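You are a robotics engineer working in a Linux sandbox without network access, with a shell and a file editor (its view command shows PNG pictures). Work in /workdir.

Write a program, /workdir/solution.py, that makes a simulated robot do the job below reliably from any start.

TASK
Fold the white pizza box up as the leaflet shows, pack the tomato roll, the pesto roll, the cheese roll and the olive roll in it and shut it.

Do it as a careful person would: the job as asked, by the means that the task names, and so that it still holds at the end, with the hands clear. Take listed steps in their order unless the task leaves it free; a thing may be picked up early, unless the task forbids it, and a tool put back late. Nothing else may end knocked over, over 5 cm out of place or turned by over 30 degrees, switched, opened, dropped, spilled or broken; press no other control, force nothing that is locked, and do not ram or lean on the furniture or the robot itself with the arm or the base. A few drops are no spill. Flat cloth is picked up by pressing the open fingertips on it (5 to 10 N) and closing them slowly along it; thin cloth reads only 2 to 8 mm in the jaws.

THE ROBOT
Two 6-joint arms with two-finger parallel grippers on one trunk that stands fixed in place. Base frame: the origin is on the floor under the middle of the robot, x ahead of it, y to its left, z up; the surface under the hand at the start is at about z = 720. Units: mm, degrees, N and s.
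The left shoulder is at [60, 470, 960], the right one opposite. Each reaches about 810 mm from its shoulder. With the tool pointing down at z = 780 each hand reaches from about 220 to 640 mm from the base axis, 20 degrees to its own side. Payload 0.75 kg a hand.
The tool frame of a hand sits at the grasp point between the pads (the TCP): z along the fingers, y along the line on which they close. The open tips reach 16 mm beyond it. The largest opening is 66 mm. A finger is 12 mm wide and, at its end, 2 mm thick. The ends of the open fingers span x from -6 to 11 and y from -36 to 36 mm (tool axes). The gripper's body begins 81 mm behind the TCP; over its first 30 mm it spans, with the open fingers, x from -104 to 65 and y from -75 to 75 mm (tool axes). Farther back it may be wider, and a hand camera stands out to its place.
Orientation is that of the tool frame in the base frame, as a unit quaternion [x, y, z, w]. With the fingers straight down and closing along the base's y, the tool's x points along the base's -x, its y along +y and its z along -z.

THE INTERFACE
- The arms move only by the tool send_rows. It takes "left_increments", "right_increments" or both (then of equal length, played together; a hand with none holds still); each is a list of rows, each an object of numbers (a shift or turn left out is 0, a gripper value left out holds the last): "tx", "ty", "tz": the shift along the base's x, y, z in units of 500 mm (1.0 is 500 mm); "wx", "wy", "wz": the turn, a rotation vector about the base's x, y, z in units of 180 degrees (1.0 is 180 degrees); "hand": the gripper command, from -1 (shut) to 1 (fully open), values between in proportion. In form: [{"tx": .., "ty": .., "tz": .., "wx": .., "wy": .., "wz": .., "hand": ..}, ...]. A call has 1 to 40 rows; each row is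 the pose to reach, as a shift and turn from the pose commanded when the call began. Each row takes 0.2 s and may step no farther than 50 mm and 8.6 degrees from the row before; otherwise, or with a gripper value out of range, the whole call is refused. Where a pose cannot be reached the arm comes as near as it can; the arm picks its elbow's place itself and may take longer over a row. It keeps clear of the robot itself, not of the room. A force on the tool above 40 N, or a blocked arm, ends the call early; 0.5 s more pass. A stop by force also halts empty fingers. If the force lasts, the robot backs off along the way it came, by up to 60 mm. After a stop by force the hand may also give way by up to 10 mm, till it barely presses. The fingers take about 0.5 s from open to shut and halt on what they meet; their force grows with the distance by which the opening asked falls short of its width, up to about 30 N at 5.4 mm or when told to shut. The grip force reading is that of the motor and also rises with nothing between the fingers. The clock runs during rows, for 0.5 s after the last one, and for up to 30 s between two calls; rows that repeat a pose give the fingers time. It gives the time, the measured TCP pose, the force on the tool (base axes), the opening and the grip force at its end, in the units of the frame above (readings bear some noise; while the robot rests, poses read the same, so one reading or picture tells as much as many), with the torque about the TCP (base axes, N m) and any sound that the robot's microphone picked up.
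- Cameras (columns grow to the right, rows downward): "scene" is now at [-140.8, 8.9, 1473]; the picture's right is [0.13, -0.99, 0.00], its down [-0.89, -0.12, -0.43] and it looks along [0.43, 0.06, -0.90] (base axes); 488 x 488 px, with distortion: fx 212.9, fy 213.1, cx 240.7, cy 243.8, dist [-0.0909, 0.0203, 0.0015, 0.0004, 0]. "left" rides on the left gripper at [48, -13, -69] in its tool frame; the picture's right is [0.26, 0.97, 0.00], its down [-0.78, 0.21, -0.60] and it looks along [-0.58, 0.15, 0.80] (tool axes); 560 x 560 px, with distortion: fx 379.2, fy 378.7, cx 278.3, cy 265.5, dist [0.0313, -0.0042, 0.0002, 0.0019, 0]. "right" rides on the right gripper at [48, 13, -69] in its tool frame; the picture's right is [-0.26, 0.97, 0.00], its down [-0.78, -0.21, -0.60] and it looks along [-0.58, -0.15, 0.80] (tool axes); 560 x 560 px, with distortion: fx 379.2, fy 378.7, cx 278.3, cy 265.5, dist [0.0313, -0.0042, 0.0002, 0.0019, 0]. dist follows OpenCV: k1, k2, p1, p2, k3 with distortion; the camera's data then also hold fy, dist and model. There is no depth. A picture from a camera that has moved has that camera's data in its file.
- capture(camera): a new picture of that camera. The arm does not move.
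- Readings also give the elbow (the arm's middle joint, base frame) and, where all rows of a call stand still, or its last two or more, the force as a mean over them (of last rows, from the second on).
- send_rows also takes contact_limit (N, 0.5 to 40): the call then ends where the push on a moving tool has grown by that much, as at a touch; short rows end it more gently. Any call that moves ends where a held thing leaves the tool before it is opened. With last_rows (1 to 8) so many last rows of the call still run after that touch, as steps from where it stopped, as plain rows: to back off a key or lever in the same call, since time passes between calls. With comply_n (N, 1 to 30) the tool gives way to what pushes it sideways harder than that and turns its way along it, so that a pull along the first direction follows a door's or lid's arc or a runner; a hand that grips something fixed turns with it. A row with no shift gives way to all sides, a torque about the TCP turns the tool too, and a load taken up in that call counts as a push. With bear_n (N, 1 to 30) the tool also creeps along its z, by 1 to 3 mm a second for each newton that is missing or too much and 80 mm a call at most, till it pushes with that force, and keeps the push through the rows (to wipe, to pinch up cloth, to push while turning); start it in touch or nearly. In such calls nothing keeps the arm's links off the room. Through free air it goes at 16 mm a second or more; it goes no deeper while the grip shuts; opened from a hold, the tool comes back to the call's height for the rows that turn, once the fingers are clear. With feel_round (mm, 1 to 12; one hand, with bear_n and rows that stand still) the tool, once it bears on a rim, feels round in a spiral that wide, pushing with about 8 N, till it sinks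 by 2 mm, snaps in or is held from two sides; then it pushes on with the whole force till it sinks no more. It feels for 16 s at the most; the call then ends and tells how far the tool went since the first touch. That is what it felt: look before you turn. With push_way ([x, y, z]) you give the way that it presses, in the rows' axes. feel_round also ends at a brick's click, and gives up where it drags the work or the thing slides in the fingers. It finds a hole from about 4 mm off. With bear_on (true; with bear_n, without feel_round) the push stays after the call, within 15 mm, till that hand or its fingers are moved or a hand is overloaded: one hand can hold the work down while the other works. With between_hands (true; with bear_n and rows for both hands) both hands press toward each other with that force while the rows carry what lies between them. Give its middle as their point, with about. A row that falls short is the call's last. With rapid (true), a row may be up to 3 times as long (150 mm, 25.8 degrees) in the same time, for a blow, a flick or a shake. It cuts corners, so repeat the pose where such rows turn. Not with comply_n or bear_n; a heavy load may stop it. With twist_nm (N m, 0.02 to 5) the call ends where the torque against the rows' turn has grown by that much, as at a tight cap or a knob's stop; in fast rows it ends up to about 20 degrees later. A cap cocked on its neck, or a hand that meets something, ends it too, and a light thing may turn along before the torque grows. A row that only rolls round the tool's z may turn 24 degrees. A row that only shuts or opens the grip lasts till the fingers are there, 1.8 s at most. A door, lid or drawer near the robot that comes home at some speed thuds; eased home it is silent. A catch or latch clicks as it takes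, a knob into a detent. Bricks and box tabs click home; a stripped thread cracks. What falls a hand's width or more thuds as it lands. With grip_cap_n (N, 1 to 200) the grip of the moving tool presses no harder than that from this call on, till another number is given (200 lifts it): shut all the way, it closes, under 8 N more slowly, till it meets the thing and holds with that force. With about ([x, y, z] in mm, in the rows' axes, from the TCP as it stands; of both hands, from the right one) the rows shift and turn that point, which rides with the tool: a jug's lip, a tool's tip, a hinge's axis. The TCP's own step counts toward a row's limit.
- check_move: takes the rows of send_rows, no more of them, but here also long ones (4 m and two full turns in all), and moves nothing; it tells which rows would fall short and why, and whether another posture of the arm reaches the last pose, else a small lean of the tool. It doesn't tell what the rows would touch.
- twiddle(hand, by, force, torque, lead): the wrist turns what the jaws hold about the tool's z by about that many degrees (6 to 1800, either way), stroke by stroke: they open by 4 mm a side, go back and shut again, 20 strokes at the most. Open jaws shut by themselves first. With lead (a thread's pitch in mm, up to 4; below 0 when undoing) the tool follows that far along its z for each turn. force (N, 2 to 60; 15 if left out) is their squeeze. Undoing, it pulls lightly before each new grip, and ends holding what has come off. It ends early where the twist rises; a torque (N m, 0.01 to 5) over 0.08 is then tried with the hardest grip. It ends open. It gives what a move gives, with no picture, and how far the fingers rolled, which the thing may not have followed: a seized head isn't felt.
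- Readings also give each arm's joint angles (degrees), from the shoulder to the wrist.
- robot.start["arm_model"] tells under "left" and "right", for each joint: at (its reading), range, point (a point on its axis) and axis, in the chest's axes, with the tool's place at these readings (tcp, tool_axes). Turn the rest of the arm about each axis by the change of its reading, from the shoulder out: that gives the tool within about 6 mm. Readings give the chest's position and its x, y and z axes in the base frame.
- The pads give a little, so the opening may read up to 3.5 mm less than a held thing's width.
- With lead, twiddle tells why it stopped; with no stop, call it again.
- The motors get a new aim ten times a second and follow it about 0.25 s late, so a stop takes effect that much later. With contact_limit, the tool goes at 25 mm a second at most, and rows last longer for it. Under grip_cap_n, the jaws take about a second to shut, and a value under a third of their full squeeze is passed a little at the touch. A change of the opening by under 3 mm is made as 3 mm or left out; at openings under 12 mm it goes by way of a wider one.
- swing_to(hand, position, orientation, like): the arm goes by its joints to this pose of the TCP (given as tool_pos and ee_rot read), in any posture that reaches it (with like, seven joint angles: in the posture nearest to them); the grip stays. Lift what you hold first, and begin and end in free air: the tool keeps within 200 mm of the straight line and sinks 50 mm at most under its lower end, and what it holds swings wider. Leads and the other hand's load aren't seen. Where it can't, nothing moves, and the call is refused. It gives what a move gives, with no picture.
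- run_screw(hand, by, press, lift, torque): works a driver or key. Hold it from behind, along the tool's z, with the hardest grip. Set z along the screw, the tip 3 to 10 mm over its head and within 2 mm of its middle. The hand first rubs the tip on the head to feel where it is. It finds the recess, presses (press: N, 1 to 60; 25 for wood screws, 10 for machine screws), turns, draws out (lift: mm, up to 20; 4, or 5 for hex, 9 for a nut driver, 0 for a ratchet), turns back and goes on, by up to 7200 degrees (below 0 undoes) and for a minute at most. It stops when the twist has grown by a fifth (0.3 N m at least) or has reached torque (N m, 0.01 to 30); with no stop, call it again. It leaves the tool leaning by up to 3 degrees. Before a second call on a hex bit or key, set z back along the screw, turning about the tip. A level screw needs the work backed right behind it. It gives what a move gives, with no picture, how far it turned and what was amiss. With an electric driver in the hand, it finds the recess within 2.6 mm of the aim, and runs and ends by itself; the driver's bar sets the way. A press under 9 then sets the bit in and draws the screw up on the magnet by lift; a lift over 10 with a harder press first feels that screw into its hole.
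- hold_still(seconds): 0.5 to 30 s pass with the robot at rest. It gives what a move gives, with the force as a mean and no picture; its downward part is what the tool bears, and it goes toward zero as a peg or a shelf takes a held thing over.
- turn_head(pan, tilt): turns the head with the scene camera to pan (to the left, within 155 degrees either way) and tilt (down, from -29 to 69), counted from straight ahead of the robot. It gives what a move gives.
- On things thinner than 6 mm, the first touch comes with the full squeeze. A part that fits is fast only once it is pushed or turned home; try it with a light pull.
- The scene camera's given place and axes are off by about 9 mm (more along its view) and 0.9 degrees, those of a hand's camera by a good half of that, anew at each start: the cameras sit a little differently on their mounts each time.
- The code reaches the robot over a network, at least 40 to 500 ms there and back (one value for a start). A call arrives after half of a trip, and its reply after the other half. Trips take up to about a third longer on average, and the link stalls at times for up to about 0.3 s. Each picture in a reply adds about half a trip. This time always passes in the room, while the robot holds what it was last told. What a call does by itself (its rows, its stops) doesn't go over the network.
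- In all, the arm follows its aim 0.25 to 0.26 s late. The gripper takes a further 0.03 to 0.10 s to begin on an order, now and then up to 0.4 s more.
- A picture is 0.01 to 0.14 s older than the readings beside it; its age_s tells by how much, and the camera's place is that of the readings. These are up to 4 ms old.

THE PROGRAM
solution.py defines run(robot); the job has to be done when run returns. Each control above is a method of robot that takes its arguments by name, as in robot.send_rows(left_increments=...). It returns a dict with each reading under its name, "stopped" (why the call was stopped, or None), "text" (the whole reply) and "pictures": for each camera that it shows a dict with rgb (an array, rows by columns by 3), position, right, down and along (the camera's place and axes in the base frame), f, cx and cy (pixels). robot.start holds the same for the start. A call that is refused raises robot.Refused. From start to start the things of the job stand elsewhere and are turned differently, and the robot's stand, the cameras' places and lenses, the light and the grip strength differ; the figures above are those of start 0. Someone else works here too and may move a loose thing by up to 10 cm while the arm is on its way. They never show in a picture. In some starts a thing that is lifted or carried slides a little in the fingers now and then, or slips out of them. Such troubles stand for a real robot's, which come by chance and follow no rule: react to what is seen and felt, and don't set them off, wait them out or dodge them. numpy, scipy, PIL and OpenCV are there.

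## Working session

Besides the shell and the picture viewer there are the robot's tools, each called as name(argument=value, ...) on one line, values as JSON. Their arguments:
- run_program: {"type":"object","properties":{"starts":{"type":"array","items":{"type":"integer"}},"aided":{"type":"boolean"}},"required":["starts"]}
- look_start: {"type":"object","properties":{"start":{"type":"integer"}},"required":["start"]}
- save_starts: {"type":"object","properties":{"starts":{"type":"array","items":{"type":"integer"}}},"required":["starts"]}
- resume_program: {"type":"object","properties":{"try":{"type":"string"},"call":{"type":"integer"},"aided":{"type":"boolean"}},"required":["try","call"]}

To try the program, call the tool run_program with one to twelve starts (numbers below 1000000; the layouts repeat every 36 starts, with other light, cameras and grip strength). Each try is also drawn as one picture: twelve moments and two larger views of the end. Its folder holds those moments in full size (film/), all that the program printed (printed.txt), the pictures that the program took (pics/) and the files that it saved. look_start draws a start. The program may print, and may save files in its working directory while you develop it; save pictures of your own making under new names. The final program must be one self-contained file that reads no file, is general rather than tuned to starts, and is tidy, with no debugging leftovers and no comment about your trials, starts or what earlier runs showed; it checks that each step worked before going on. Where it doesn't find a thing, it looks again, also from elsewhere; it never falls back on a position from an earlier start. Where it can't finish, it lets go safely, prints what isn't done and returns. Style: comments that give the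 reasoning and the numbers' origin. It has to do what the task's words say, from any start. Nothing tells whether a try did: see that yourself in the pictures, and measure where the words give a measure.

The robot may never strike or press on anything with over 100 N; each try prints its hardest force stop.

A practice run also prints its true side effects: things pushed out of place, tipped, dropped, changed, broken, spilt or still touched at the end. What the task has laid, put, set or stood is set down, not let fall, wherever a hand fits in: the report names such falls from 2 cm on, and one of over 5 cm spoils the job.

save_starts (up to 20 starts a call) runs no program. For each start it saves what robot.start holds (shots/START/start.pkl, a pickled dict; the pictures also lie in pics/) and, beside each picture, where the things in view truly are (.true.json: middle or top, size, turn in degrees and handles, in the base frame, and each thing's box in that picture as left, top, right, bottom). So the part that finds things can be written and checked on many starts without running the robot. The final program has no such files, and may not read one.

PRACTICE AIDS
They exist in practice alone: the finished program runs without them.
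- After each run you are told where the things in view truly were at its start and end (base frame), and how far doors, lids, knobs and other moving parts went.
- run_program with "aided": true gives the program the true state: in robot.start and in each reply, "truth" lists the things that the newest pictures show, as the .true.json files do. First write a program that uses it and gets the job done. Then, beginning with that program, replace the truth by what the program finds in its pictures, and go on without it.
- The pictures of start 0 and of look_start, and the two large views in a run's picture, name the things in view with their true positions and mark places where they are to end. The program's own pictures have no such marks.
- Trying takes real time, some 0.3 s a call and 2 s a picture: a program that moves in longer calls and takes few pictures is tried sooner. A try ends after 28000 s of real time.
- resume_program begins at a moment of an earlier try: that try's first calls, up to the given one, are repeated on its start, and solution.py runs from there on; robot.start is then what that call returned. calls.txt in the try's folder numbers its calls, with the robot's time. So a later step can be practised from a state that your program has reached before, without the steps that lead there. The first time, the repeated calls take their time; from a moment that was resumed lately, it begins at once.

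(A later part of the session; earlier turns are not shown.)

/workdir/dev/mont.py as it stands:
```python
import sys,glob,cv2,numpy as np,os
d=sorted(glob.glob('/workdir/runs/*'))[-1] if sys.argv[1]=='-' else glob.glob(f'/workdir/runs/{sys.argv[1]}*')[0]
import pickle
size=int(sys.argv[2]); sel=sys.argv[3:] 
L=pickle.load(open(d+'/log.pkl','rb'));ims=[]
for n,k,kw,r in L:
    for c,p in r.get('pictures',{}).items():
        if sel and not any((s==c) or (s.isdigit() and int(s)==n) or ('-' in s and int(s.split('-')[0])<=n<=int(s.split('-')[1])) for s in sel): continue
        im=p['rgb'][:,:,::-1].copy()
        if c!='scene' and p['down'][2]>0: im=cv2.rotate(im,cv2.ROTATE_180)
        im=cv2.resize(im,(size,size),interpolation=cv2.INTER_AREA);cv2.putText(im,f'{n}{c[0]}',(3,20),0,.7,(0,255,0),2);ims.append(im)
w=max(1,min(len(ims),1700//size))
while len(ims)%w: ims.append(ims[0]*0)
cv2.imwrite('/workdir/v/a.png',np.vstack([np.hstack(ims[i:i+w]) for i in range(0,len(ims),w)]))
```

resume_program(try="009_start35", call=41, aided=true)

```text
start 35: the program ran to its end; ended at 114 s after 25 calls; force stops 0; side effects: pizza box is still touched; picture: runs/010_start35/film.png
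truly, at the start (base frame, mm): white pizza box middle [417.0, 109.0, 721.0], turned 4.0 degrees; tomato roll middle [300.0, -289.0, 742.0], turned 177.0 degrees; white pizza box inside top [417.0, 111.0, 723.0], turned 4.0 degrees; pesto roll middle [390.0, -294.0, 742.0], turned -103.0 degrees; cheese roll middle [306.0, -193.0, 742.0], turned -23.0 degrees; olive roll middle [396.0, -198.0, 742.0], turned 57.0 degrees; white pizza box left side middle [293.0, 100.0, 721.0], turned to 0.0 degrees (shut 90.0, open 0.0); white pizza box left front ear middle [302.0, -19.0, 721.0], turned to -0.0 degrees (shut 90.0, open 0.0); white pizza box front wall middle [426.0, -10.0, 721.0], turned to -0.0 degrees (shut 90.0, open 0.0); white pizza box wall top middle [428.0, -39.0, 721.0], turned to -0.0 degrees (shut 90.0, open 0.0); white pizza box inner wall middle [430.0, -67.0, 721.0], turned to -0.0 degrees (shut 90.0, open 0.0); white pizza box left back ear middle [284.0, 219.0, 721.0], turned to 0.0 degrees (shut 90.0, open 0.0); white pizza box back wall middle [409.0, 229.0, 721.0], turned to -0.0 degrees (shut 90.0, open 0.0); serving board middle [348.0, -243.0, 726.0], turned 177.0 degrees; white pizza box right side middle [542.0, 119.0, 721.0], turned to 0.0 degrees (shut 90.0, open 0.0); white pizza box right front ear middle [550.0, -1.0, 721.0], turned to -0.0 degrees (shut 90.0, open 0.0)
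truly, at the end (base frame, mm): white pizza box middle [431.0, 236.0, 721.0], turned 4.0 degrees; tomato roll middle [300.0, -289.0, 742.0], turned 177.0 degrees; white pizza box inside top [431.0, 238.0, 723.0], turned 4.0 degrees; pesto roll middle [390.0, -294.0, 742.0], turned -103.0 degrees; cheese roll middle [306.0, -193.0, 742.0], turned -23.0 degrees; olive roll middle [396.0, -198.0, 742.0], turned 57.0 degrees; white pizza box inner wall middle [442.0, 60.0, 722.0], turned to -0.2 degrees (shut 90.0, open 0.0); white pizza box front wall middle [439.0, 117.0, 722.0], turned to 0.3 degrees (shut 90.0, open 0.0); white pizza box wall top middle [441.0, 88.0, 722.0], turned to -0.3 degrees (shut 90.0, open 0.0); white pizza box left side middle [307.0, 228.0, 722.0], turned to 0.0 degrees (shut 90.0, open 0.0); white pizza box right side middle [556.0, 244.0, 722.0], turned to 0.0 degrees (shut 90.0, open 0.0); white pizza box left front ear middle [315.0, 109.0, 722.0], turned to 0.0 degrees (shut 90.0, open 0.0); white pizza box right front ear middle [563.0, 124.0, 722.0], turned to 0.0 degrees (shut 90.0, open 0.0); white pizza box back wall middle [424.0, 356.0, 721.0], turned to 0.0 degrees (shut 90.0, open 0.0); white pizza box left back ear middle [299.0, 347.0, 722.0], turned to 0.0 degrees (shut 90.0, open 0.0); white pizza box right back ear middle [548.0, 363.0, 722.0], turned to 0.0 degrees (shut 90.0, open 0.0)
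truly, parts that move: white pizza box left side turns from 90 (shut) to 0 (open) degrees: 0 at the start, 0 to 0 on the way, 0 at the end; white pizza box left front ear turns from 90 (shut) to 0 (open) degrees: -0 at the start, -0 to -0 on the way, 0 at the end; white pizza box front wall turns from 90 (shut) to 0 (open) degrees: -0 at the start, -0 to 0.7 on the way, 0.3 at the end; white pizza box wall top turns from 90 (shut) to 0 (open) degrees: -0 at the start, -0.3 to 10.4 on the way, -0.3 at the end; white pizza box inner wall turns from 90 (shut) to 0 (open) degrees: -0 at the start, -0.2 to 10.7 on the way, -0.2 at the end; white pizza box left back ear turns from 90 (shut) to 0 (open) degrees: 0 at the start, 0 to 0 on the way, 0 at the end; white pizza box back wall turns from 90 (shut) to 0 (open) degrees: -0 at the start, -0 to -0 on the way, 0 at the end; white pizza box right side turns from 90 (shut) to 0 (open) degrees: 0 at the start, 0 to 0 on the way, 0 at the end
45 hold err [ 0.  -1.   2.6] F [-12.5   9.9  23.7] gap 0.0 | box [429.0, 230.0, 721.0] y3 t0 
47 hover err [-0.5 -0.1  1.3] F [-12.2 -12.2   9.4] gap 66.1 | box [429.0, 229.0, 721.0] y3 t0 
checkpoint 47
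50 table err [ 0.  -0.9 -0.5] F [-14.9 -14.3  11.4] gap 65.7 | box [429.0, 229.0, 721.0] y3 t0 
51 v-204 err [ 2.1 -2.9 -0.7] F [-12.  -15.4  10.6] gap 65.7 | box [429.0, 229.0, 721.0] y3 t0 
52 v-201 err [ 1.8 -3.1 -0.7] F [-12.5 -17.   11.1] gap 65.7 | box [429.0, 229.0, 721.0] y3 t0 
53 v-198 err [ 3.9 -4.8 -0.8] F [-13.6 -19.7  11.1] gap 66.1 | box [429.0, 229.0, 721.0] y3 t0 
54 v-195 err [ 6.5 -7.2 -0.7] F [-13.9 -22.4  13.6] gap 66.1 | box [429.0, 229.0, 721.0] y3 t0 
55 v-190 err [ 11.  -10.6  -0.5] F [-14.9 -26.1  14.7] gap 66.1 | box [430.0, 231.0, 721.0] y3 t0 
58 v-190 z2 err [ 11.2 -10.6  -2.3] F [17.7  2.8 -7.9] gap 66.1 | box [430.0, 231.0, 721.0] y3 t0 
59 v-190 z5 err [ 11.3 -10.7  -5.2] F [ 18.5   3.4 -10. ] gap 66.1 | box [430.0, 231.0, 721.0] y3 t0 
61 v-188 z10 err [ 10.8 -12.6 -10.2] F [10.  -4.2 -9.2] gap 66.1 | box [430.0, 231.0, 721.0] y3 t0 
62 v-184 z20 err [ 11.  -15.9 -14.5] F [ -0.1 -14.9  -8.6] gap 66.1 | box [430.0, 231.0, 721.0] y3 t0 IW2 WT2 FW1
63 v-175 z30 err [ 15.3 -16.1 -10.7] F [ -3.  -17.8  -5.3] gap 66.1 | box [431.0, 236.0, 721.0] y4 t0 IW11 WT10
65 back err [-0.5 -0.  -2.5] F [ 12.5  12.8 -12.1] gap 66.1 | box [431.0, 236.0, 721.0] y4 t0
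```

```bash
cd /workdir; python3 dev/mont.py - 420
```

```text
(no output)
```

View /workdir/v/a.png

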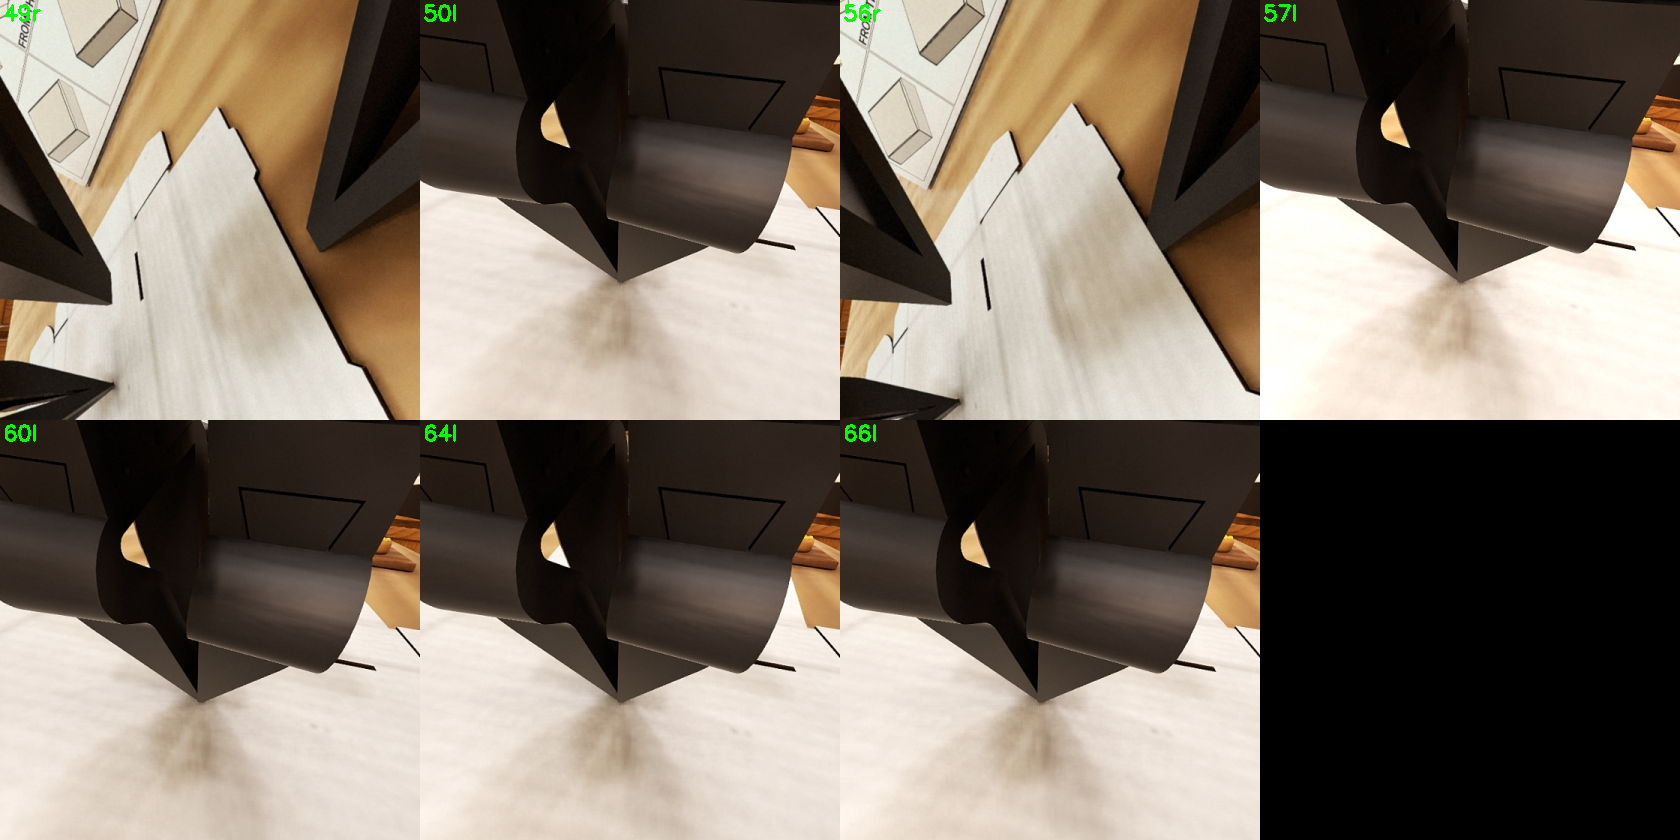

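```bash
cd /workdir; ls; ls dev; cat dev/kin.py dev/mot.py
```

```text
dev
pics
runs
shots
solution.py
start0
tab.py
v
a1.py
a10.py
a2.py
a3.py
a4.py
a5.py
a6.py
a7.py
a8.py
a9.py
cam.py
dry.py
e2.py
e3.py
e4.py
e5.py
e6.py
fit0.py
fit1.py
harness.py
kin.py
lib.py
mk.sh
mont.py
mot.py
obs.pkl
vis.py
import numpy as np
from scipy.spatial.transform import Rotation as Rot
DOWN=np.array([[-1,0,0],[0,1,0],[0,0,-1.]])
def rx(a): a=np.radians(a);c,s=np.cos(a),np.sin(a);return np.array([[1,0,0],[0,c,-s],[0,s,c]])
def ry(a): a=np.radians(a);c,s=np.cos(a),np.sin(a);return np.array([[c,0,s],[0,1,0],[-s,0,c]])
def rz(a): a=np.radians(a);c,s=np.cos(a),np.sin(a);return np.array([[c,-s,0],[s,c,0],[0,0,1]])
UP,OFF,FORE,HAND=305.94,11.31,300.,200.
SH={'left':np.array([60,470,960.]),'right':np.array([60,-470,960.])}
SG={'left':-1,'right':1}
def q6(r,h):
    q=r[h+'_joint angles']; return np.array([q[0],q[1],q[3],q[4],q[5],q[6]])
def frames(h,q):
    s=SG[h]
    R1=rz(s*q[0]); R2=R1@ry(q[1]); e=SH[h]+R1@ry(q[1]+OFF)@[0,0,UP]
    R3=R2@ry(q[2]); w=e+R3@[0,0,FORE]
    R4=R3@rz(s*q[3]); R5=R4@ry(q[4]); R6=R5@rz(s*q[5])
    p=w+R6@[0,0,HAND]
    axes=np.array([[0,0,s],R1[:,1],R1[:,1],s*R3[:,2],R4[:,1],s*R5[:,2]])
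    pts=np.array([SH[h],SH[h],e,w,w,w])
    return p,R6,axes,pts
def fk(h,q): return frames(h,q)[:2]
def ik(h,p,R,near=None):
    s=SG[h]; w=np.asarray(p)-R[:,2]*HAND-SH[h]
    a=np.degrees(np.arctan2(w[1],w[0])); r=np.hypot(w[0],w[1]); d=np.hypot(r,w[2])
    c=(d*d-UP*UP-FORE*FORE)/(2*UP*FORE)
    if abs(c)>1: return None
    b=np.arccos(c); t=np.degrees(np.arctan2(r,w[2])-np.arctan2(FORE*np.sin(b),UP+FORE*c))
    q2=t-OFF; q3=np.degrees(b)+OFF
    M=(rz(a)@ry(q2+q3)).T@R
    sols=[]
    for f in (1,-1):
        q5=f*np.degrees(np.arccos(np.clip(M[2,2],-1,1)))
        q4=np.degrees(np.arctan2(f*M[1,2],f*M[0,2])); q7=np.degrees(np.arctan2(f*M[2,1],-f*M[2,0]))
        sols.append(np.array([s*a,q2,q3,s*q4,q5,s*q7]))
    if near is None: return sols[0]
    for x in sols:
        x[[3,5]]=near[[3,5]]+(x[[3,5]]-near[[3,5]]+180)%360-180
    return min(sols,key=lambda x:np.abs(x-near).sum())
def grav(h,q):
    p,R,ax,pts=frames(h,q);e,w=pts[2],pts[3]
    ms=[(.95,SH[h]+.68*(e-SH[h]),2),(.4,e+.35*(w-e),3),(.35,e+.8*(w-e),4),(.1,w+R[:,2]*45,5),(.65,w+R[:,2]*115-R[:,0]*8,6)]
    return np.array([sum(np.dot(np.cross((c-pts[j])/1000,[0,0,-9.81*m]),ax[j]) for m,c,k in ms if k>j) for j in range(6)])
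def jac(h,q):
    p,R,ax,pts=frames(h,q)
    return np.vstack([np.cross(ax,(p-pts)/1000).T,ax.T])
SAG=np.array([0,.187,.131,.93,.69,0]); FR0=np.array([.2,.5,.32,.12,.15,.18]); FR1=np.array([0,.072,.02,0,0,0])
GIVE=np.array([.3,.22,.25,1.5,1.5,1.5])
TIP=np.array([4.3,0,16.])
def unit(v): v=np.asarray(v,float); return v/np.linalg.norm(v)
def turn(w): return Rot.from_rotvec(np.asarray(w,float),degrees=True).as_matrix()
def rotvec(R): return Rot.from_matrix(R).as_rotvec(degrees=True)
class Arm:
    def __init__(s,h,r):
        s.h=h; s.off=np.zeros(6); s.read(r); s.lead=np.zeros(6); s.trim=np.zeros(6)
        s.cmd=fk(h,s.q-SAG*grav(h,s.q)); s.aim=s.q.copy(); s.open=66.; s.goal=s.pose(); s.push=np.zeros(3)
    def read(s,r):
        h=s.h; q=q6(r,h); p=np.array(r[h+'_tool_pos']); P,R=fk(h,q)
        J=jac(h,q)[:3,:3]*1000*np.pi/180
        q[:3]+=np.linalg.solve(J.T@J+np.eye(3),J.T@(p-P))
        s.q=q; s.gap=r[h+'_opening']; s.force=np.array(r.get(h+'_mean force',r[h+'_contact_force']))
    def pose(s): return fk(s.h,s.q+s.off)
    def command(s,p,R,push):
        q=ik(s.h,p,R,s.aim+s.off)
        if q is None: raise RuntimeError(f'out of reach {s.h} {p}')
        q=q-s.off; G=grav(s.h,q)
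        s.lead=np.clip(s.lead+(q-s.aim)/.06,-1,1); s.aim=q
        return fk(s.h,q-SAG*G+s.lead*(FR0+FR1*abs(G))+s.trim+GIVE*(jac(s.h,q)[:3].T@push))
def line(a,b,mm,deg):
    w=rotvec(b[1]@a[1].T); d=b[0]-a[0]; n=int(np.ceil(max(np.linalg.norm(d)/mm,np.linalg.norm(w)/deg,1e-6)))
    return [(a[0]+d*i/n,turn(w*i/n)@a[1]) for i in range(1,n+1)]
class Rig:
    def __init__(s,robot):
        s.robot=robot; s.arms={h:Arm(h,robot.start) for h in SH}
    def play(s,paths,**kw):
        """paths: {arm: [(p,R,opening,push)]}"""
        n=max(map(len,paths.values())); C={}
        for a,path in paths.items():
            path=path+path[-1:]*(n-len(path)); C[a]=[a.command(p,R,f)+(o,) for p,R,o,f in path]
            a.goal=path[-1][:2]; a.open=path[-1][2]; a.push=path[-1][3]
        rows={a:[] for a in C}; prev={a:a.cmd for a in C}
        for i in range(n):
            k=int(max(max(np.linalg.norm(C[a][i][0]-prev[a][0])/48,np.linalg.norm(rotvec(C[a][i][1]@prev[a][1].T))/8.3) for a in C))+1
            for a in C:
                p,R,o=C[a][i]; w=rotvec(R@prev[a][1].T)
                rows[a]+=[(prev[a][0]+(p-prev[a][0])*j/k,turn(w*j/k)@prev[a][1],o) for j in range(1,k+1)]; prev[a]=(p,R)
        n=len(next(iter(rows.values()))); i=0
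        while i<n:
            m=min(40,n-i)
            while any(np.linalg.norm(rotvec(r[1]@a.cmd[1].T))>170 for a in C for r in rows[a][i:i+m]): m-=1
            args={a.h+'_increments':[dict(zip(('tx','ty','tz','wx','wy','wz','hand'),map(float,[*((p-a.cmd[0])/500),*(rotvec(R@a.cmd[1].T)/180),np.clip(o/33-1,-1,1)]))) for p,R,o in rows[a][i:i+m]] for a in C}
            r=s.robot.send_rows(**args,**kw); i+=m
            for a in C: a.cmd=rows[a][i-1][:2]
            for a in s.arms.values(): a.read(r)
            if r['stopped']:
                print('STOPPED',r['stopped'])
                for a in C: a.cmd=fk(a.h,a.q-SAG*grav(a.h,a.q)); a.aim=a.q.copy(); a.goal=a.pose(); a.lead*=0
                break
        return r
    def path(s,a,poses,opening=None,push=(0,0,0),mm=30,deg=7):
        o=a.open if opening is None else opening; out=[]; last=a.goal
        for P in poses: out+=[(p,R,o,np.array(push,float)) for p,R in line(last,P,mm,deg)]; last=P
        return out
    def go(s,a,*poses,opening=None,push=(0,0,0),mm=30,deg=7,rest=0,**kw):
        path=s.path(a,poses,opening,push,mm,deg); return s.play({a:path+path[-1:]*rest},**kw)
    def route(s,a,pose,opening=None):
        q0=a.aim+a.off; q1=ik(a.h,*pose)
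        if q1 is None: raise RuntimeError(f'out of reach {a.h} {pose[0]}')
        T=[fk(a.h,q0+(q1-q0)*t) for t in np.linspace(0,1,21)]
        cost=np.r_[0,np.cumsum([max(np.linalg.norm(b[0]-c[0])/38,np.linalg.norm(rotvec(b[1]@c[1].T))/7.5,1e-6) for b,c in zip(T[:-1],T[1:])])]
        t=np.interp(np.linspace(0,cost[-1],int(cost[-1])+2)[1:],cost,np.linspace(0,1,21))
        return [fk(a.h,q0+(q1-q0)*k)+(a.open if opening is None else opening,np.zeros(3)) for k in t]
    def travel(s,a,pose,opening=None,rest=0):
        path=s.route(a,pose,opening); return s.play({a:path+path[-1:]*rest})
    def settle(s,a,tol=1.):
        for i in range(3):
            p,R=a.pose()
            if np.linalg.norm(p-a.goal[0])<tol: break
            e=a.aim-a.q; big=abs(e)>.06
            a.trim+=np.where(big&(e*a.lead>0),e*.9,0); a.lead=np.where(big,np.sign(e),a.lead*.5)
            s.go(a,a.goal,push=a.push)
def at(point,R,local=TIP): return np.asarray(point,float)-R@local,R
```

```bash
cd /workdir; cat dev/vis.py dev/harness.py dev/mk.sh dev/dry.py dev/mont.py
```

```text
import cv2
from scipy.optimize import least_squares
from scipy.ndimage import map_coordinates
TABLE=720.; CARD=3.
HALF=[(0,-201.5),(37.5,-201.5),(37.5,-204.8),(72.5,-204.8),(72.5,-201.5),(95.5,-201.5),(95.5,-145),(100,-145),(100,-94),(102.2,-91),(102.2,-150.7),(140,-150.7),(148.2,-129),(148.2,-91),(150.2,-91),(150.2,91),(148.2,91),(148.2,129),(139.5,149),(102,149),(102,91),(99,94),(99,145),(94.3,145),(94.3,149.5),(105,152.5),(120,166.5),(137,194),(137,298),(94.3,315),(94.3,323),(88,323),(79,364.5),(0,364.5)]
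SLOT=[(37,-85.4),(73,-85.4),(73,-89.9),(37,-89.9),(37,-85.4)]
def project(pic,P,cam):
    X=(np.asarray(P,float)-cam[0])@cam[1]
    z=np.where(X[...,2]>5,X[...,2],np.nan); x,y=X[...,0]/z,X[...,1]/z
    k1,k2,p1,p2,_=pic['dist']; r=x*x+y*y; r=np.where(r<2.6,r,np.nan); d=1+k1*r+k2*r*r
    return np.stack([pic['f']*(x*d+2*p1*x*y+p2*(r+2*x*x))+pic['cx'],pic['fy']*(y*d+p1*(r+2*y*y)+2*p2*x*y)+pic['cy']],-1)
def given_camera(pic):
    u,_,v=np.linalg.svd(np.array([pic['right'],pic['down'],pic['along']]).T)
    return np.array(pic['position'],float),u@v
def hand_camera(pic,h,q,off,mount):
    c,M=given_camera(pic); p0,R0=fk(h,q); p1,R1=fk(h,q+off)
    return p1+R1@(R0.T@(c-p0)+mount[:3]),R1@turn(mount[3:])@R0.T@M
def place(pose,P): return np.asarray(P,float)@rz(pose[2]).T+[pose[0],pose[1],TABLE]
def outline_points(step=5):
    P=[];N=[]
    for poly in (HALF,SLOT):
        for a,b in zip(np.array(poly[:-1],float),np.array(poly[1:],float)):
            L=np.linalg.norm(b-a)
            if L<8: continue
            for t in np.linspace(3/L,1-3/L,max(2,int(L/step))):
                for s in (1,-1): P.append([s*(a+(b-a)*t)[0],(a+(b-a)*t)[1],CARD]); N.append([s*(b[1]-a[1])/L,(a[0]-b[0])/L,0])
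    return np.array(P),np.array(N)
def robot_mask(pic):
    rgb=cv2.GaussianBlur(pic['rgb'],(0,0),1); top=np.percentile(rgb[...,2],90)
    dark=(rgb.max(2)<.42*top).astype(np.uint8)
    return cv2.dilate(cv2.morphologyEx(dark,cv2.MORPH_OPEN,np.ones((13,13))),np.ones((11,11)))
def top_view(pic,cam,img,x0,y0,nx,ny,step,z):
    x,y=np.meshgrid(x0+step*np.arange(nx),y0+step*np.arange(ny),indexing='ij')
    m=np.nan_to_num(project(pic,np.stack([x,y,0*x+z],-1),cam),nan=-9).astype(np.float32)
    ok=(m>=0).all(2)&(m<img.shape[0]-1).all(2)
    return cv2.remap(img,m[...,0],m[...,1],cv2.INTER_LINEAR),ok
def match_blank(pic,cam,near,span,yaws,step=4.):
    """Best (x,y,yaw) of the flat outline by edge strength in a top view."""
    half=400; n=int(2*(half+span)/step)+1; x0,y0=near[0]-half-span,near[1]-half-span
    rgb=pic['rgb'].astype(np.float32); white=np.clip(rgb[...,2]/np.percentile(rgb[...,2],97),0,1)
    img,ok=top_view(pic,cam,np.dstack([white,robot_mask(pic).astype(np.float32)]),x0,y0,n,n,step,TABLE+CARD)
    ok=cv2.erode((ok&(img[...,1]<.5)).astype(np.uint8),np.ones((3,3)))
    g=[cv2.GaussianBlur(np.clip(np.gradient(img[...,0],axis=k),-.12,.12)*ok,(0,0),1.3) for k in (0,1)]
    P,N=outline_points(step); m=int(2*half/step)+1; best=(-1,None)
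    for yaw in yaws:
        i=np.round((P@rz(yaw).T+half)[:,:2]/step).astype(int); Nw=N@rz(yaw).T; score=0
        for k in (0,1):
            t=np.zeros((m,m),np.float32); np.add.at(t,(i[:,0],i[:,1]),-Nw[:,k]); score=score+cv2.matchTemplate(g[k].astype(np.float32),t,cv2.TM_CCORR)
        a,b=np.unravel_index(score.argmax(),score.shape)
        if score[a,b]>best[0]: best=(score[a,b],np.array([x0+half+a*step,y0+half+b*step,yaw]))
    return best[1],best[0]
def seek_edges(pic,cam,P,N,reach):
    if 'blue' not in pic: pic['blue']=cv2.GaussianBlur(pic['rgb'][...,2].astype(np.float32),(0,0),.8); pic['mask']=robot_mask(pic)
    a=project(pic,P,cam); n=project(pic,P+N*.5,cam)-a; t=project(pic,P+np.cross(N,[0,0,.5]),cam)-a
    t/=np.linalg.norm(t,axis=1)[:,None]; n-=t*(n*t).sum(1)[:,None]; n/=np.linalg.norm(n,axis=1)[:,None]
    idx=np.where(np.isfinite(a+n).all(1)&(a>3).all(1)&(a<pic['blue'].shape[0]-4).all(1))[0]; s=np.arange(-reach-1,reach+1.1,.5)
    S=a[idx,None]+n[idx,None]*s[:,None]; S=[S[...,1],S[...,0]]
    v=map_coordinates(pic['blue'],S,order=1,mode='nearest'); hid=map_coordinates(pic['mask'],S,order=0,cval=1)
    g=(v[:,:-2]-v[:,2:])*(hid[:,1:-1]==0); k=(g*np.exp(-.5*(s[1:-1]/reach)**2))[:,1:-1].argmax(1)+1; r=np.arange(len(k))
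    off=s[1:-1][k]+.5*np.clip(.5*(g[r,k-1]-g[r,k+1])/np.minimum(g[r,k-1]-2*g[r,k]+g[r,k+1],-1e-3),-1,1)
    good=g[r,k]>12; idx=idx[good]
    return idx,a[idx]+n[idx]*off[good,None],n[idx]
def fit_view(pic,cam,pose):
    """The camera pose at which the flat outline fits; returns the matched edge points."""
    P,N=outline_points(); Pw,Nw=place(pose,P),N@rz(pose[2]).T
    for reach in (24,14,8,5,3):
        idx,T,n=seek_edges(pic,cam,Pw,Nw,reach)
        if len(idx)<40: return None
        moved=lambda x:(cam[0]+x[:3],turn(x[3:]/5)@cam[1])
        o=least_squares(lambda x:np.r_[np.nan_to_num(((project(pic,Pw[idx],moved(x))-T)*n).sum(1)),x*.005*reach],np.zeros(6),loss='cauchy',f_scale=max(reach/6,.5),max_nfev=15)
        cam=moved(o.x)
    good=abs(o.fun[:-6])<1.5
    return (P[idx][good],T[good],n[good]) if good.sum()>60 else None
PRIOR=np.array([1,1,1,3,3,3,3,3,3,.5,.5,.5])
def solve_arms(views,errors,pose):
    hands=sorted({v[0] for v in views})
    def res(x):
        out=[x[3:]/np.tile(PRIOR,len(hands)),(x[:3]-pose)/[50,50,10]]
        for h,q,pic,(P,T,n) in views:
            e=x[3+12*hands.index(h):][:12]
            out.append(.5*np.nan_to_num(((project(pic,place(x[:3],P),hand_camera(pic,h,q,e[:6],e[6:]))-T)*n).sum(1)))
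        return np.concatenate(out)
    x=np.concatenate([pose]+[errors[h] for h in hands])
    x=least_squares(res,x,max_nfev=12).x
    return {**errors,**{h:x[3+12*i:][:12] for i,h in enumerate(hands)}},x[:3],2*np.median(abs(res(x)))
CAM_AT={'left':np.array([48,-13,-69.]),'right':np.array([48,13,-69.])}
CAM_ALONG={'left':np.array([-.58,.15,.8]),'right':np.array([-.58,-.15,.8])}
def view_pose(h,target,R,dist): return np.asarray(target)-R@(CAM_AT[h]+unit(CAM_ALONG[h])*dist),R
def calibrate(rig,pose):
    errors={h:np.zeros(12) for h in SH}; views=[]
    for h,a in rig.arms.items():
        head=np.degrees(np.arctan2(pose[1]-SH[h][1],pose[0]-SH[h][0]))
        for k,(dyaw,pitch,roll,v,dist) in enumerate([(0,15,0,0,330),(55,10,10,-60,270),(90,25,0,60,260),(0,-12,0,0,330),(-20,35,0,-100,230),(-55,10,-10,-60,270),(-90,25,0,-60,260)]):
            R=rz(head+dyaw)@ry(pitch)@rx(roll)@DOWN; p,R=view_pose(h,place(pose,[0,v,0]),R,dist)
            q=None
            for _ in range(60):
                q=ik(h,p,R)
                if q is not None and q[2]>35: break
                p=p-10*unit(np.r_[p[:2]-SH[h][:2],0])
            rig.travel(a,(p,R),opening=66,rest=1)
            pic=rig.robot.capture(camera=h)['pictures'][h]; e=errors[h]
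            cam=hand_camera(pic,h,a.q,e[:6],e[6:])
            seen,score=match_blank(pic,cam,pose,60,pose[2]+np.arange(-10,11,2))
            m=fit_view(pic,cam,seen)
            if m is not None:
                views.append((h,a.q.copy(),pic,m)); errors,pose,fit=solve_arms(views,errors,pose)
                print(h,k,len(m[0]),round(fit,2),seen,pose,errors[h].round(2).tolist())
        a.off=errors[h][:6]; a.mount=errors[h][6:]; a.goal=fk(h,a.aim+a.off)
        rig.travel(a,(SH[h]+rz(SG[h]*10)@[330,0,-30],rz(SG[h]*10)@DOWN))
    for h,a in rig.arms.items(): a.off=errors[h][:6]; a.mount=errors[h][6:]; a.goal=fk(h,a.aim+a.off)
    return pose
import pickle,os,sys
np.set_printoptions(precision=1,suppress=True,linewidth=200)
SHORT={'left side':'LS','right side':'RS','left front ear':'LFE','right front ear':'RFE','left back ear':'LBE','right back ear':'RBE','front wall':'FW','wall top':'WT','inner wall':'IW','back wall':'BW','lid':'LID','left lid wing':'LW','right lid wing':'RW','lid flap':'LF'}
class Spy:
    def __init__(s,robot,n=0):
        s.r=robot; s.start=robot.start; s.Refused=robot.Refused; s.n=n; s.log=[]; s.T={}; s.note(robot.start)
    def note(s,r):
        s.last=r
        if 'truth' in r:
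            t=r['truth']; t=t['things'] if isinstance(t,dict) else t
            s.now={x['name'].replace('white pizza box','').strip():x for x in t}; s.T.update(s.now)
    def __getattr__(s,k):
        f=getattr(s.r,k)
        def g(**kw):
            r=f(**kw); s.n+=1; s.note(r); s.log.append((s.n,k,kw if k!='send_rows' else None,r))
            snd=[l for l in r['text'].split('\n') if any(w in l.lower() for w in ('sound','click','thud','heard'))]
            if snd: print('  ',s.n,snd)
            return r
        return g
    def box(s):
        t=s.T['']; c=np.array(t['centre']); yaw=t['yaw']
        return np.array([c[0],c[1],720.]),rz(yaw)
    def state(s):
        n=getattr(s,'now',{}); b=n.get('')
        return (f"box {b['centre']} y{b['yaw']:.0f} t{b['tilt']} " if b else '')+' '.join(f"{SHORT.get(k,k)}{t['now']:.0f}" for k,t in n.items() if 'now' in t and abs(t['now'])>.5)
def show(rig,a,tag=''):
    p,R=a.pose(); print(rig.robot.n,tag,'err',p-a.goal[0],'F',a.force,'gap',a.gap,'|',rig.robot.state())
def checkpoint(obj,rig):
    r=rig.robot; pickle.dump(({h:a.__dict__ for h,a in rig.arms.items()},obj),open(f"ck_{r.n}.pkl","wb")); print("checkpoint",r.n)
def dump(spy): pickle.dump(spy.log,open('log.pkl','wb'))
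def restore(robot,run,n):
    import glob
    spy=Spy(robot,n); A,obj=pickle.load(open(glob.glob(f'/workdir/runs/{run}*')[0]+f'/ck_{n}.pkl','rb'))
    rig=Rig.__new__(Rig); rig.robot=spy; rig.arms={}
    for h in A: rig.arms[h]=Arm.__new__(Arm); rig.arms[h].__dict__=A[h]
    return spy,rig,obj
#!/bin/bash
cd /workdir; f=$1; shift
cat dev/kin.py dev/mot.py dev/vis.py dev/harness.py dev/$f.py > solution.py
python3 dev/dry.py "$@" > /tmp/dry.txt 2>&1; grep -q Traceback /tmp/dry.txt && tail -8 /tmp/dry.txt; grep -E "DRY (WARN|OK)" /tmp/dry.txt | grep -v runpy
import sys,pickle,os,runpy,json,glob
sys.path.insert(0,'/workdir/dev')
from kin import *
LO=np.array([-175,-104,2,-175,-105,-175]);HI=np.array([175,70,178,175,126,175])
SAG=np.array([0,.187,.131,.93,.69,0])
class Mock:
    class Refused(Exception): pass
    def __init__(s,start):
        s.start=start; s.r=dict(start); s.q={h:q6(start,h) for h in SH}; s.cmd={h:fk(h,s.q[h]-SAG*grav(h,s.q[h])) for h in SH}; s.t=0; s.n=0
    def reply(s):
        s.n+=1; return dict(s.r,pictures={},stopped=None,text='',clock=s.t)
    def send_rows(s,**kw):
        for h in SH:
            rows=kw.get(h+'_increments')
            if not rows: continue
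            assert len(rows)<=40; p0,R0=s.cmd[h]; warn=set()
            for r in rows:
                p=p0+500*np.array([r['tx'],r['ty'],r['tz']]); R=Rot.from_rotvec(180*np.array([r['wx'],r['wy'],r['wz']]),degrees=True).as_matrix()@R0
                assert np.linalg.norm(p-s.cmd[h][0])<=50 and Rot.from_matrix(R@s.cmd[h][1].T).magnitude()<np.radians(8.6)
                q=ik(h,p,R,s.q[h]); s.cmd[h]=(p,R)
                if q is None: warn.add('reach'); continue
                for j in np.where((q<LO+2)|(q>HI-2))[0]: warn.add(f'limit{j}')
                if abs(q-s.q[h]).max()>25: warn.add('jump')
                if q[2]<25: warn.add('straight')
                s.q[h]=q
            if warn: print('   DRY WARN call',s.n+1,h,warn,s.q[h].round())
            q=s.q[h]+SAG*grav(h,s.q[h]); p,R=fk(h,q); n=len(rows)
            s.r.update({h+'_tool_pos':list(p),h+'_ee_rot':list(Rot.from_matrix(R).as_quat()),h+'_joint angles':list(np.insert(q,2,0)),h+'_opening':33*(rows[-1]['hand']+1)})
        s.t+=.2*n+.7; return s.reply()
    def capture(s,camera): return dict(s.reply(),pictures={camera:s.start['pictures'].get(camera) or next(iter(s.start['pictures'].values()))})
    def __getattr__(s,k): return lambda **kw:s.reply()
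if __name__=='__main__':
    if len(sys.argv)>2:
        L=pickle.load(open(glob.glob(f'/workdir/runs/{sys.argv[1]}*')[0]+'/log.pkl','rb')); st={}
        for n,k,kw,r in L:
            if n<=int(sys.argv[2]): st.update(r)
        st['pictures']=pickle.load(open('/workdir/shots/0/start.pkl','rb'))['pictures']
    else:
        st=pickle.load(open(f'/workdir/shots/{sys.argv[1]}/start.pkl','rb'))
        st['truth']=[t for f in glob.glob(f'/workdir/shots/{sys.argv[1]}/pics/*.true.json') for t in json.load(open(f))['things']]
    os.makedirs('/tmp/dry',exist_ok=True); os.chdir('/tmp/dry'); m=Mock(st)
    runpy.run_path('/workdir/solution.py')['run'](m); print('DRY OK',m.n,'calls',round(m.t),'s')
import sys,glob,cv2,numpy as np,os
d=sorted(glob.glob('/workdir/runs/*'))[-1] if sys.argv[1]=='-' else glob.glob(f'/workdir/runs/{sys.argv[1]}*')[0]
import pickle
size=int(sys.argv[2]); sel=sys.argv[3:] 
L=pickle.load(open(d+'/log.pkl','rb'));ims=[]
for n,k,kw,r in L:
    for c,p in r.get('pictures',{}).items():
        if sel and not any((s==c) or (s.isdigit() and int(s)==n) or ('-' in s and int(s.split('-')[0])<=n<=int(s.split('-')[1])) for s in sel): continue
        im=p['rgb'][:,:,::-1].copy()
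        if c!='scene' and p['down'][2]>0: im=cv2.rotate(im,cv2.ROTATE_180)
        im=cv2.resize(im,(size,size),interpolation=cv2.INTER_AREA);cv2.putText(im,f'{n}{c[0]}',(3,20),0,.7,(0,255,0),2);ims.append(im)
w=max(1,min(len(ims),1700//size))
while len(ims)%w: ims.append(ims[0]*0)
cv2.imwrite('/workdir/v/a.png',np.vstack([np.hstack(ims[i:i+w]) for i in range(0,len(ims),w)]))
```

```bash
cd /workdir; cat dev/e5.py dev/e6.py dev/lib.py; ls runs; ls runs/010*; ls start0 start0/pics
```

```text
def run(robot):
    spy,rig,pose=restore(robot,'008',31); L=rig.arms['left']; Rr=rig.arms['right']
    def box():
        t=spy.T['']; return np.array([t['centre'][0]-5.4,t['centre'][1]+.5,t['yaw']])
    try:
        rig.travel(Rr,(np.array([430,0,830.]),rz(85)@ry(-30)@DOWN))
        R=rz(pose[2])@DOWN; p=place(pose,[0,80,3])
        rig.travel(L,at(p+[0,0,60],R)); rig.go(L,at(p+[0,0,10],R),mm=10); rig.go(L,at(p,R),mm=3,push=(0,0,-4)); spy.capture(camera='right'); show(rig,L,'down')
        new=np.array([410,280,0.]); R=DOWN; p=place(new,[0,80,3])
        rig.go(L,at(p,R),mm=8,push=(0,0,-4)); show(rig,L,'dragged')
        rig.go(L,at(p+[0,0,40],R),mm=10); spy.capture(camera='right'); show(rig,L,'up')
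        b=box(); near=TIP+[0,-33,0]
        def pose(t,z=0,u=88,o=66): return at(place(b,[u,0,3+z]),rz(b[2])@ry(-t)@rz(-90)@DOWN,TIP+[0,-o/2,0])
        rig.travel(L,pose(-4,40)); rig.go(L,pose(-4,10),mm=6); show(rig,L)
        checkpoint(b,rig)
        rig.go(L,pose(-4,0),mm=3,push=(0,0,-4),rest=1); show(rig,L,'press')
        for i in range(3):
            rig.go(L,pose(-4,0),opening=0,grip_cap_n=4,push=(0,0,-4),rest=5); show(rig,L,'close'); print(spy.last['left_grasp_force'])
        spy.capture(camera='left'); o=L.gap
        for t in (0,3,6,12,18,24,30):
            rig.go(L,pose(t,0,o=o),deg=1.5,push=(0,0,-4)); spy.capture(camera='right'); show(rig,L,f't{t}')
        rig.go(L,L.goal,opening=66,rest=4,push=(0,0,-4)); show(rig,L,'open')
        rig.go(L,pose(30,60)); spy.capture(camera='right'); show(rig,L,'up')
    finally: dump(spy)
def run(robot):
    spy,rig,b=restore(robot,'009',41); L=rig.arms['left']; Rr=rig.arms['right']
    try:
        rig.go(L,(L.goal[0]+[0,0,40],L.goal[1]))
        R=rz(b[2]-90)@ry(-25)@DOWN; p=place(b,[0,-40,3])
        rig.travel(L,at(p+[0,0,40],R),opening=0); rig.go(L,at(p+[0,0,8],R),mm=10); rig.go(L,at(p,R),mm=3,push=(0,0,-6)); show(rig,L,'hold')
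        def pose(v,z,t=55): return at(place(b,[0,v,z]),rz(b[2])@rx(t)@DOWN,TIP+[0,-35,0])
        rig.travel(Rr,pose(-212,40)); rig.go(Rr,pose(-212,8),mm=8); show(rig,Rr,'hover'); checkpoint(b,rig)
        rig.go(Rr,pose(-212,0),mm=3,push=(0,0,-2)); spy.capture(camera='right'); spy.capture(camera='left'); show(rig,Rr,'table')
        for v in (-204,-201,-198,-195,-190):
            rig.go(Rr,pose(v,0),mm=2,push=(0,0,-2),rest=1); show(rig,Rr,f'v{v}')
        spy.capture(camera='right'); spy.capture(camera='left')
        for v,z in ((-190,2),(-190,5),(-188,10),(-184,20),(-175,30)):
            rig.go(Rr,pose(v,z),mm=2,rest=1); show(rig,Rr,f'v{v} z{z}')
            if z in (5,30): spy.capture(camera='left')
        rig.go(Rr,pose(-230,30),mm=10); show(rig,Rr,'back'); spy.capture(camera='left')
    finally: dump(spy)
import glob
for _f in ('kin','mot','vis','harness'): exec(open(f'/workdir/dev/{_f}.py').read())
def rdir(n): return glob.glob(f'/workdir/runs/{n}*')[0]
def shots(n):
    out=[];st={}
    for i,k,kw,r in pickle.load(open(rdir(n)+'/log.pkl','rb')):
        st={**st,**r}
        if k=='capture': out.append((i,kw['camera'],r['pictures'][kw['camera']],st))
    return out
def grid(ims,w,name='a'):
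    ims=list(ims)
    while len(ims)%w: ims.append(ims[0]*0)
    cv2.imwrite(f'/workdir/v/{name}.png',np.vstack([np.hstack(ims[i:i+w]) for i in range(0,len(ims),w)]))
002_start1
004_start0
005_start0
006_start0
007_start0
008_start35
009_start35
010_start35
calls.txt
ck_47.pkl
film
film.png
log.pkl
pics
printed.txt
solution.py
start0:
pics

start0/pics:
000_left.json
000_left.png
000_right.json
000_right.png
000_scene.json
000_scene.png
```

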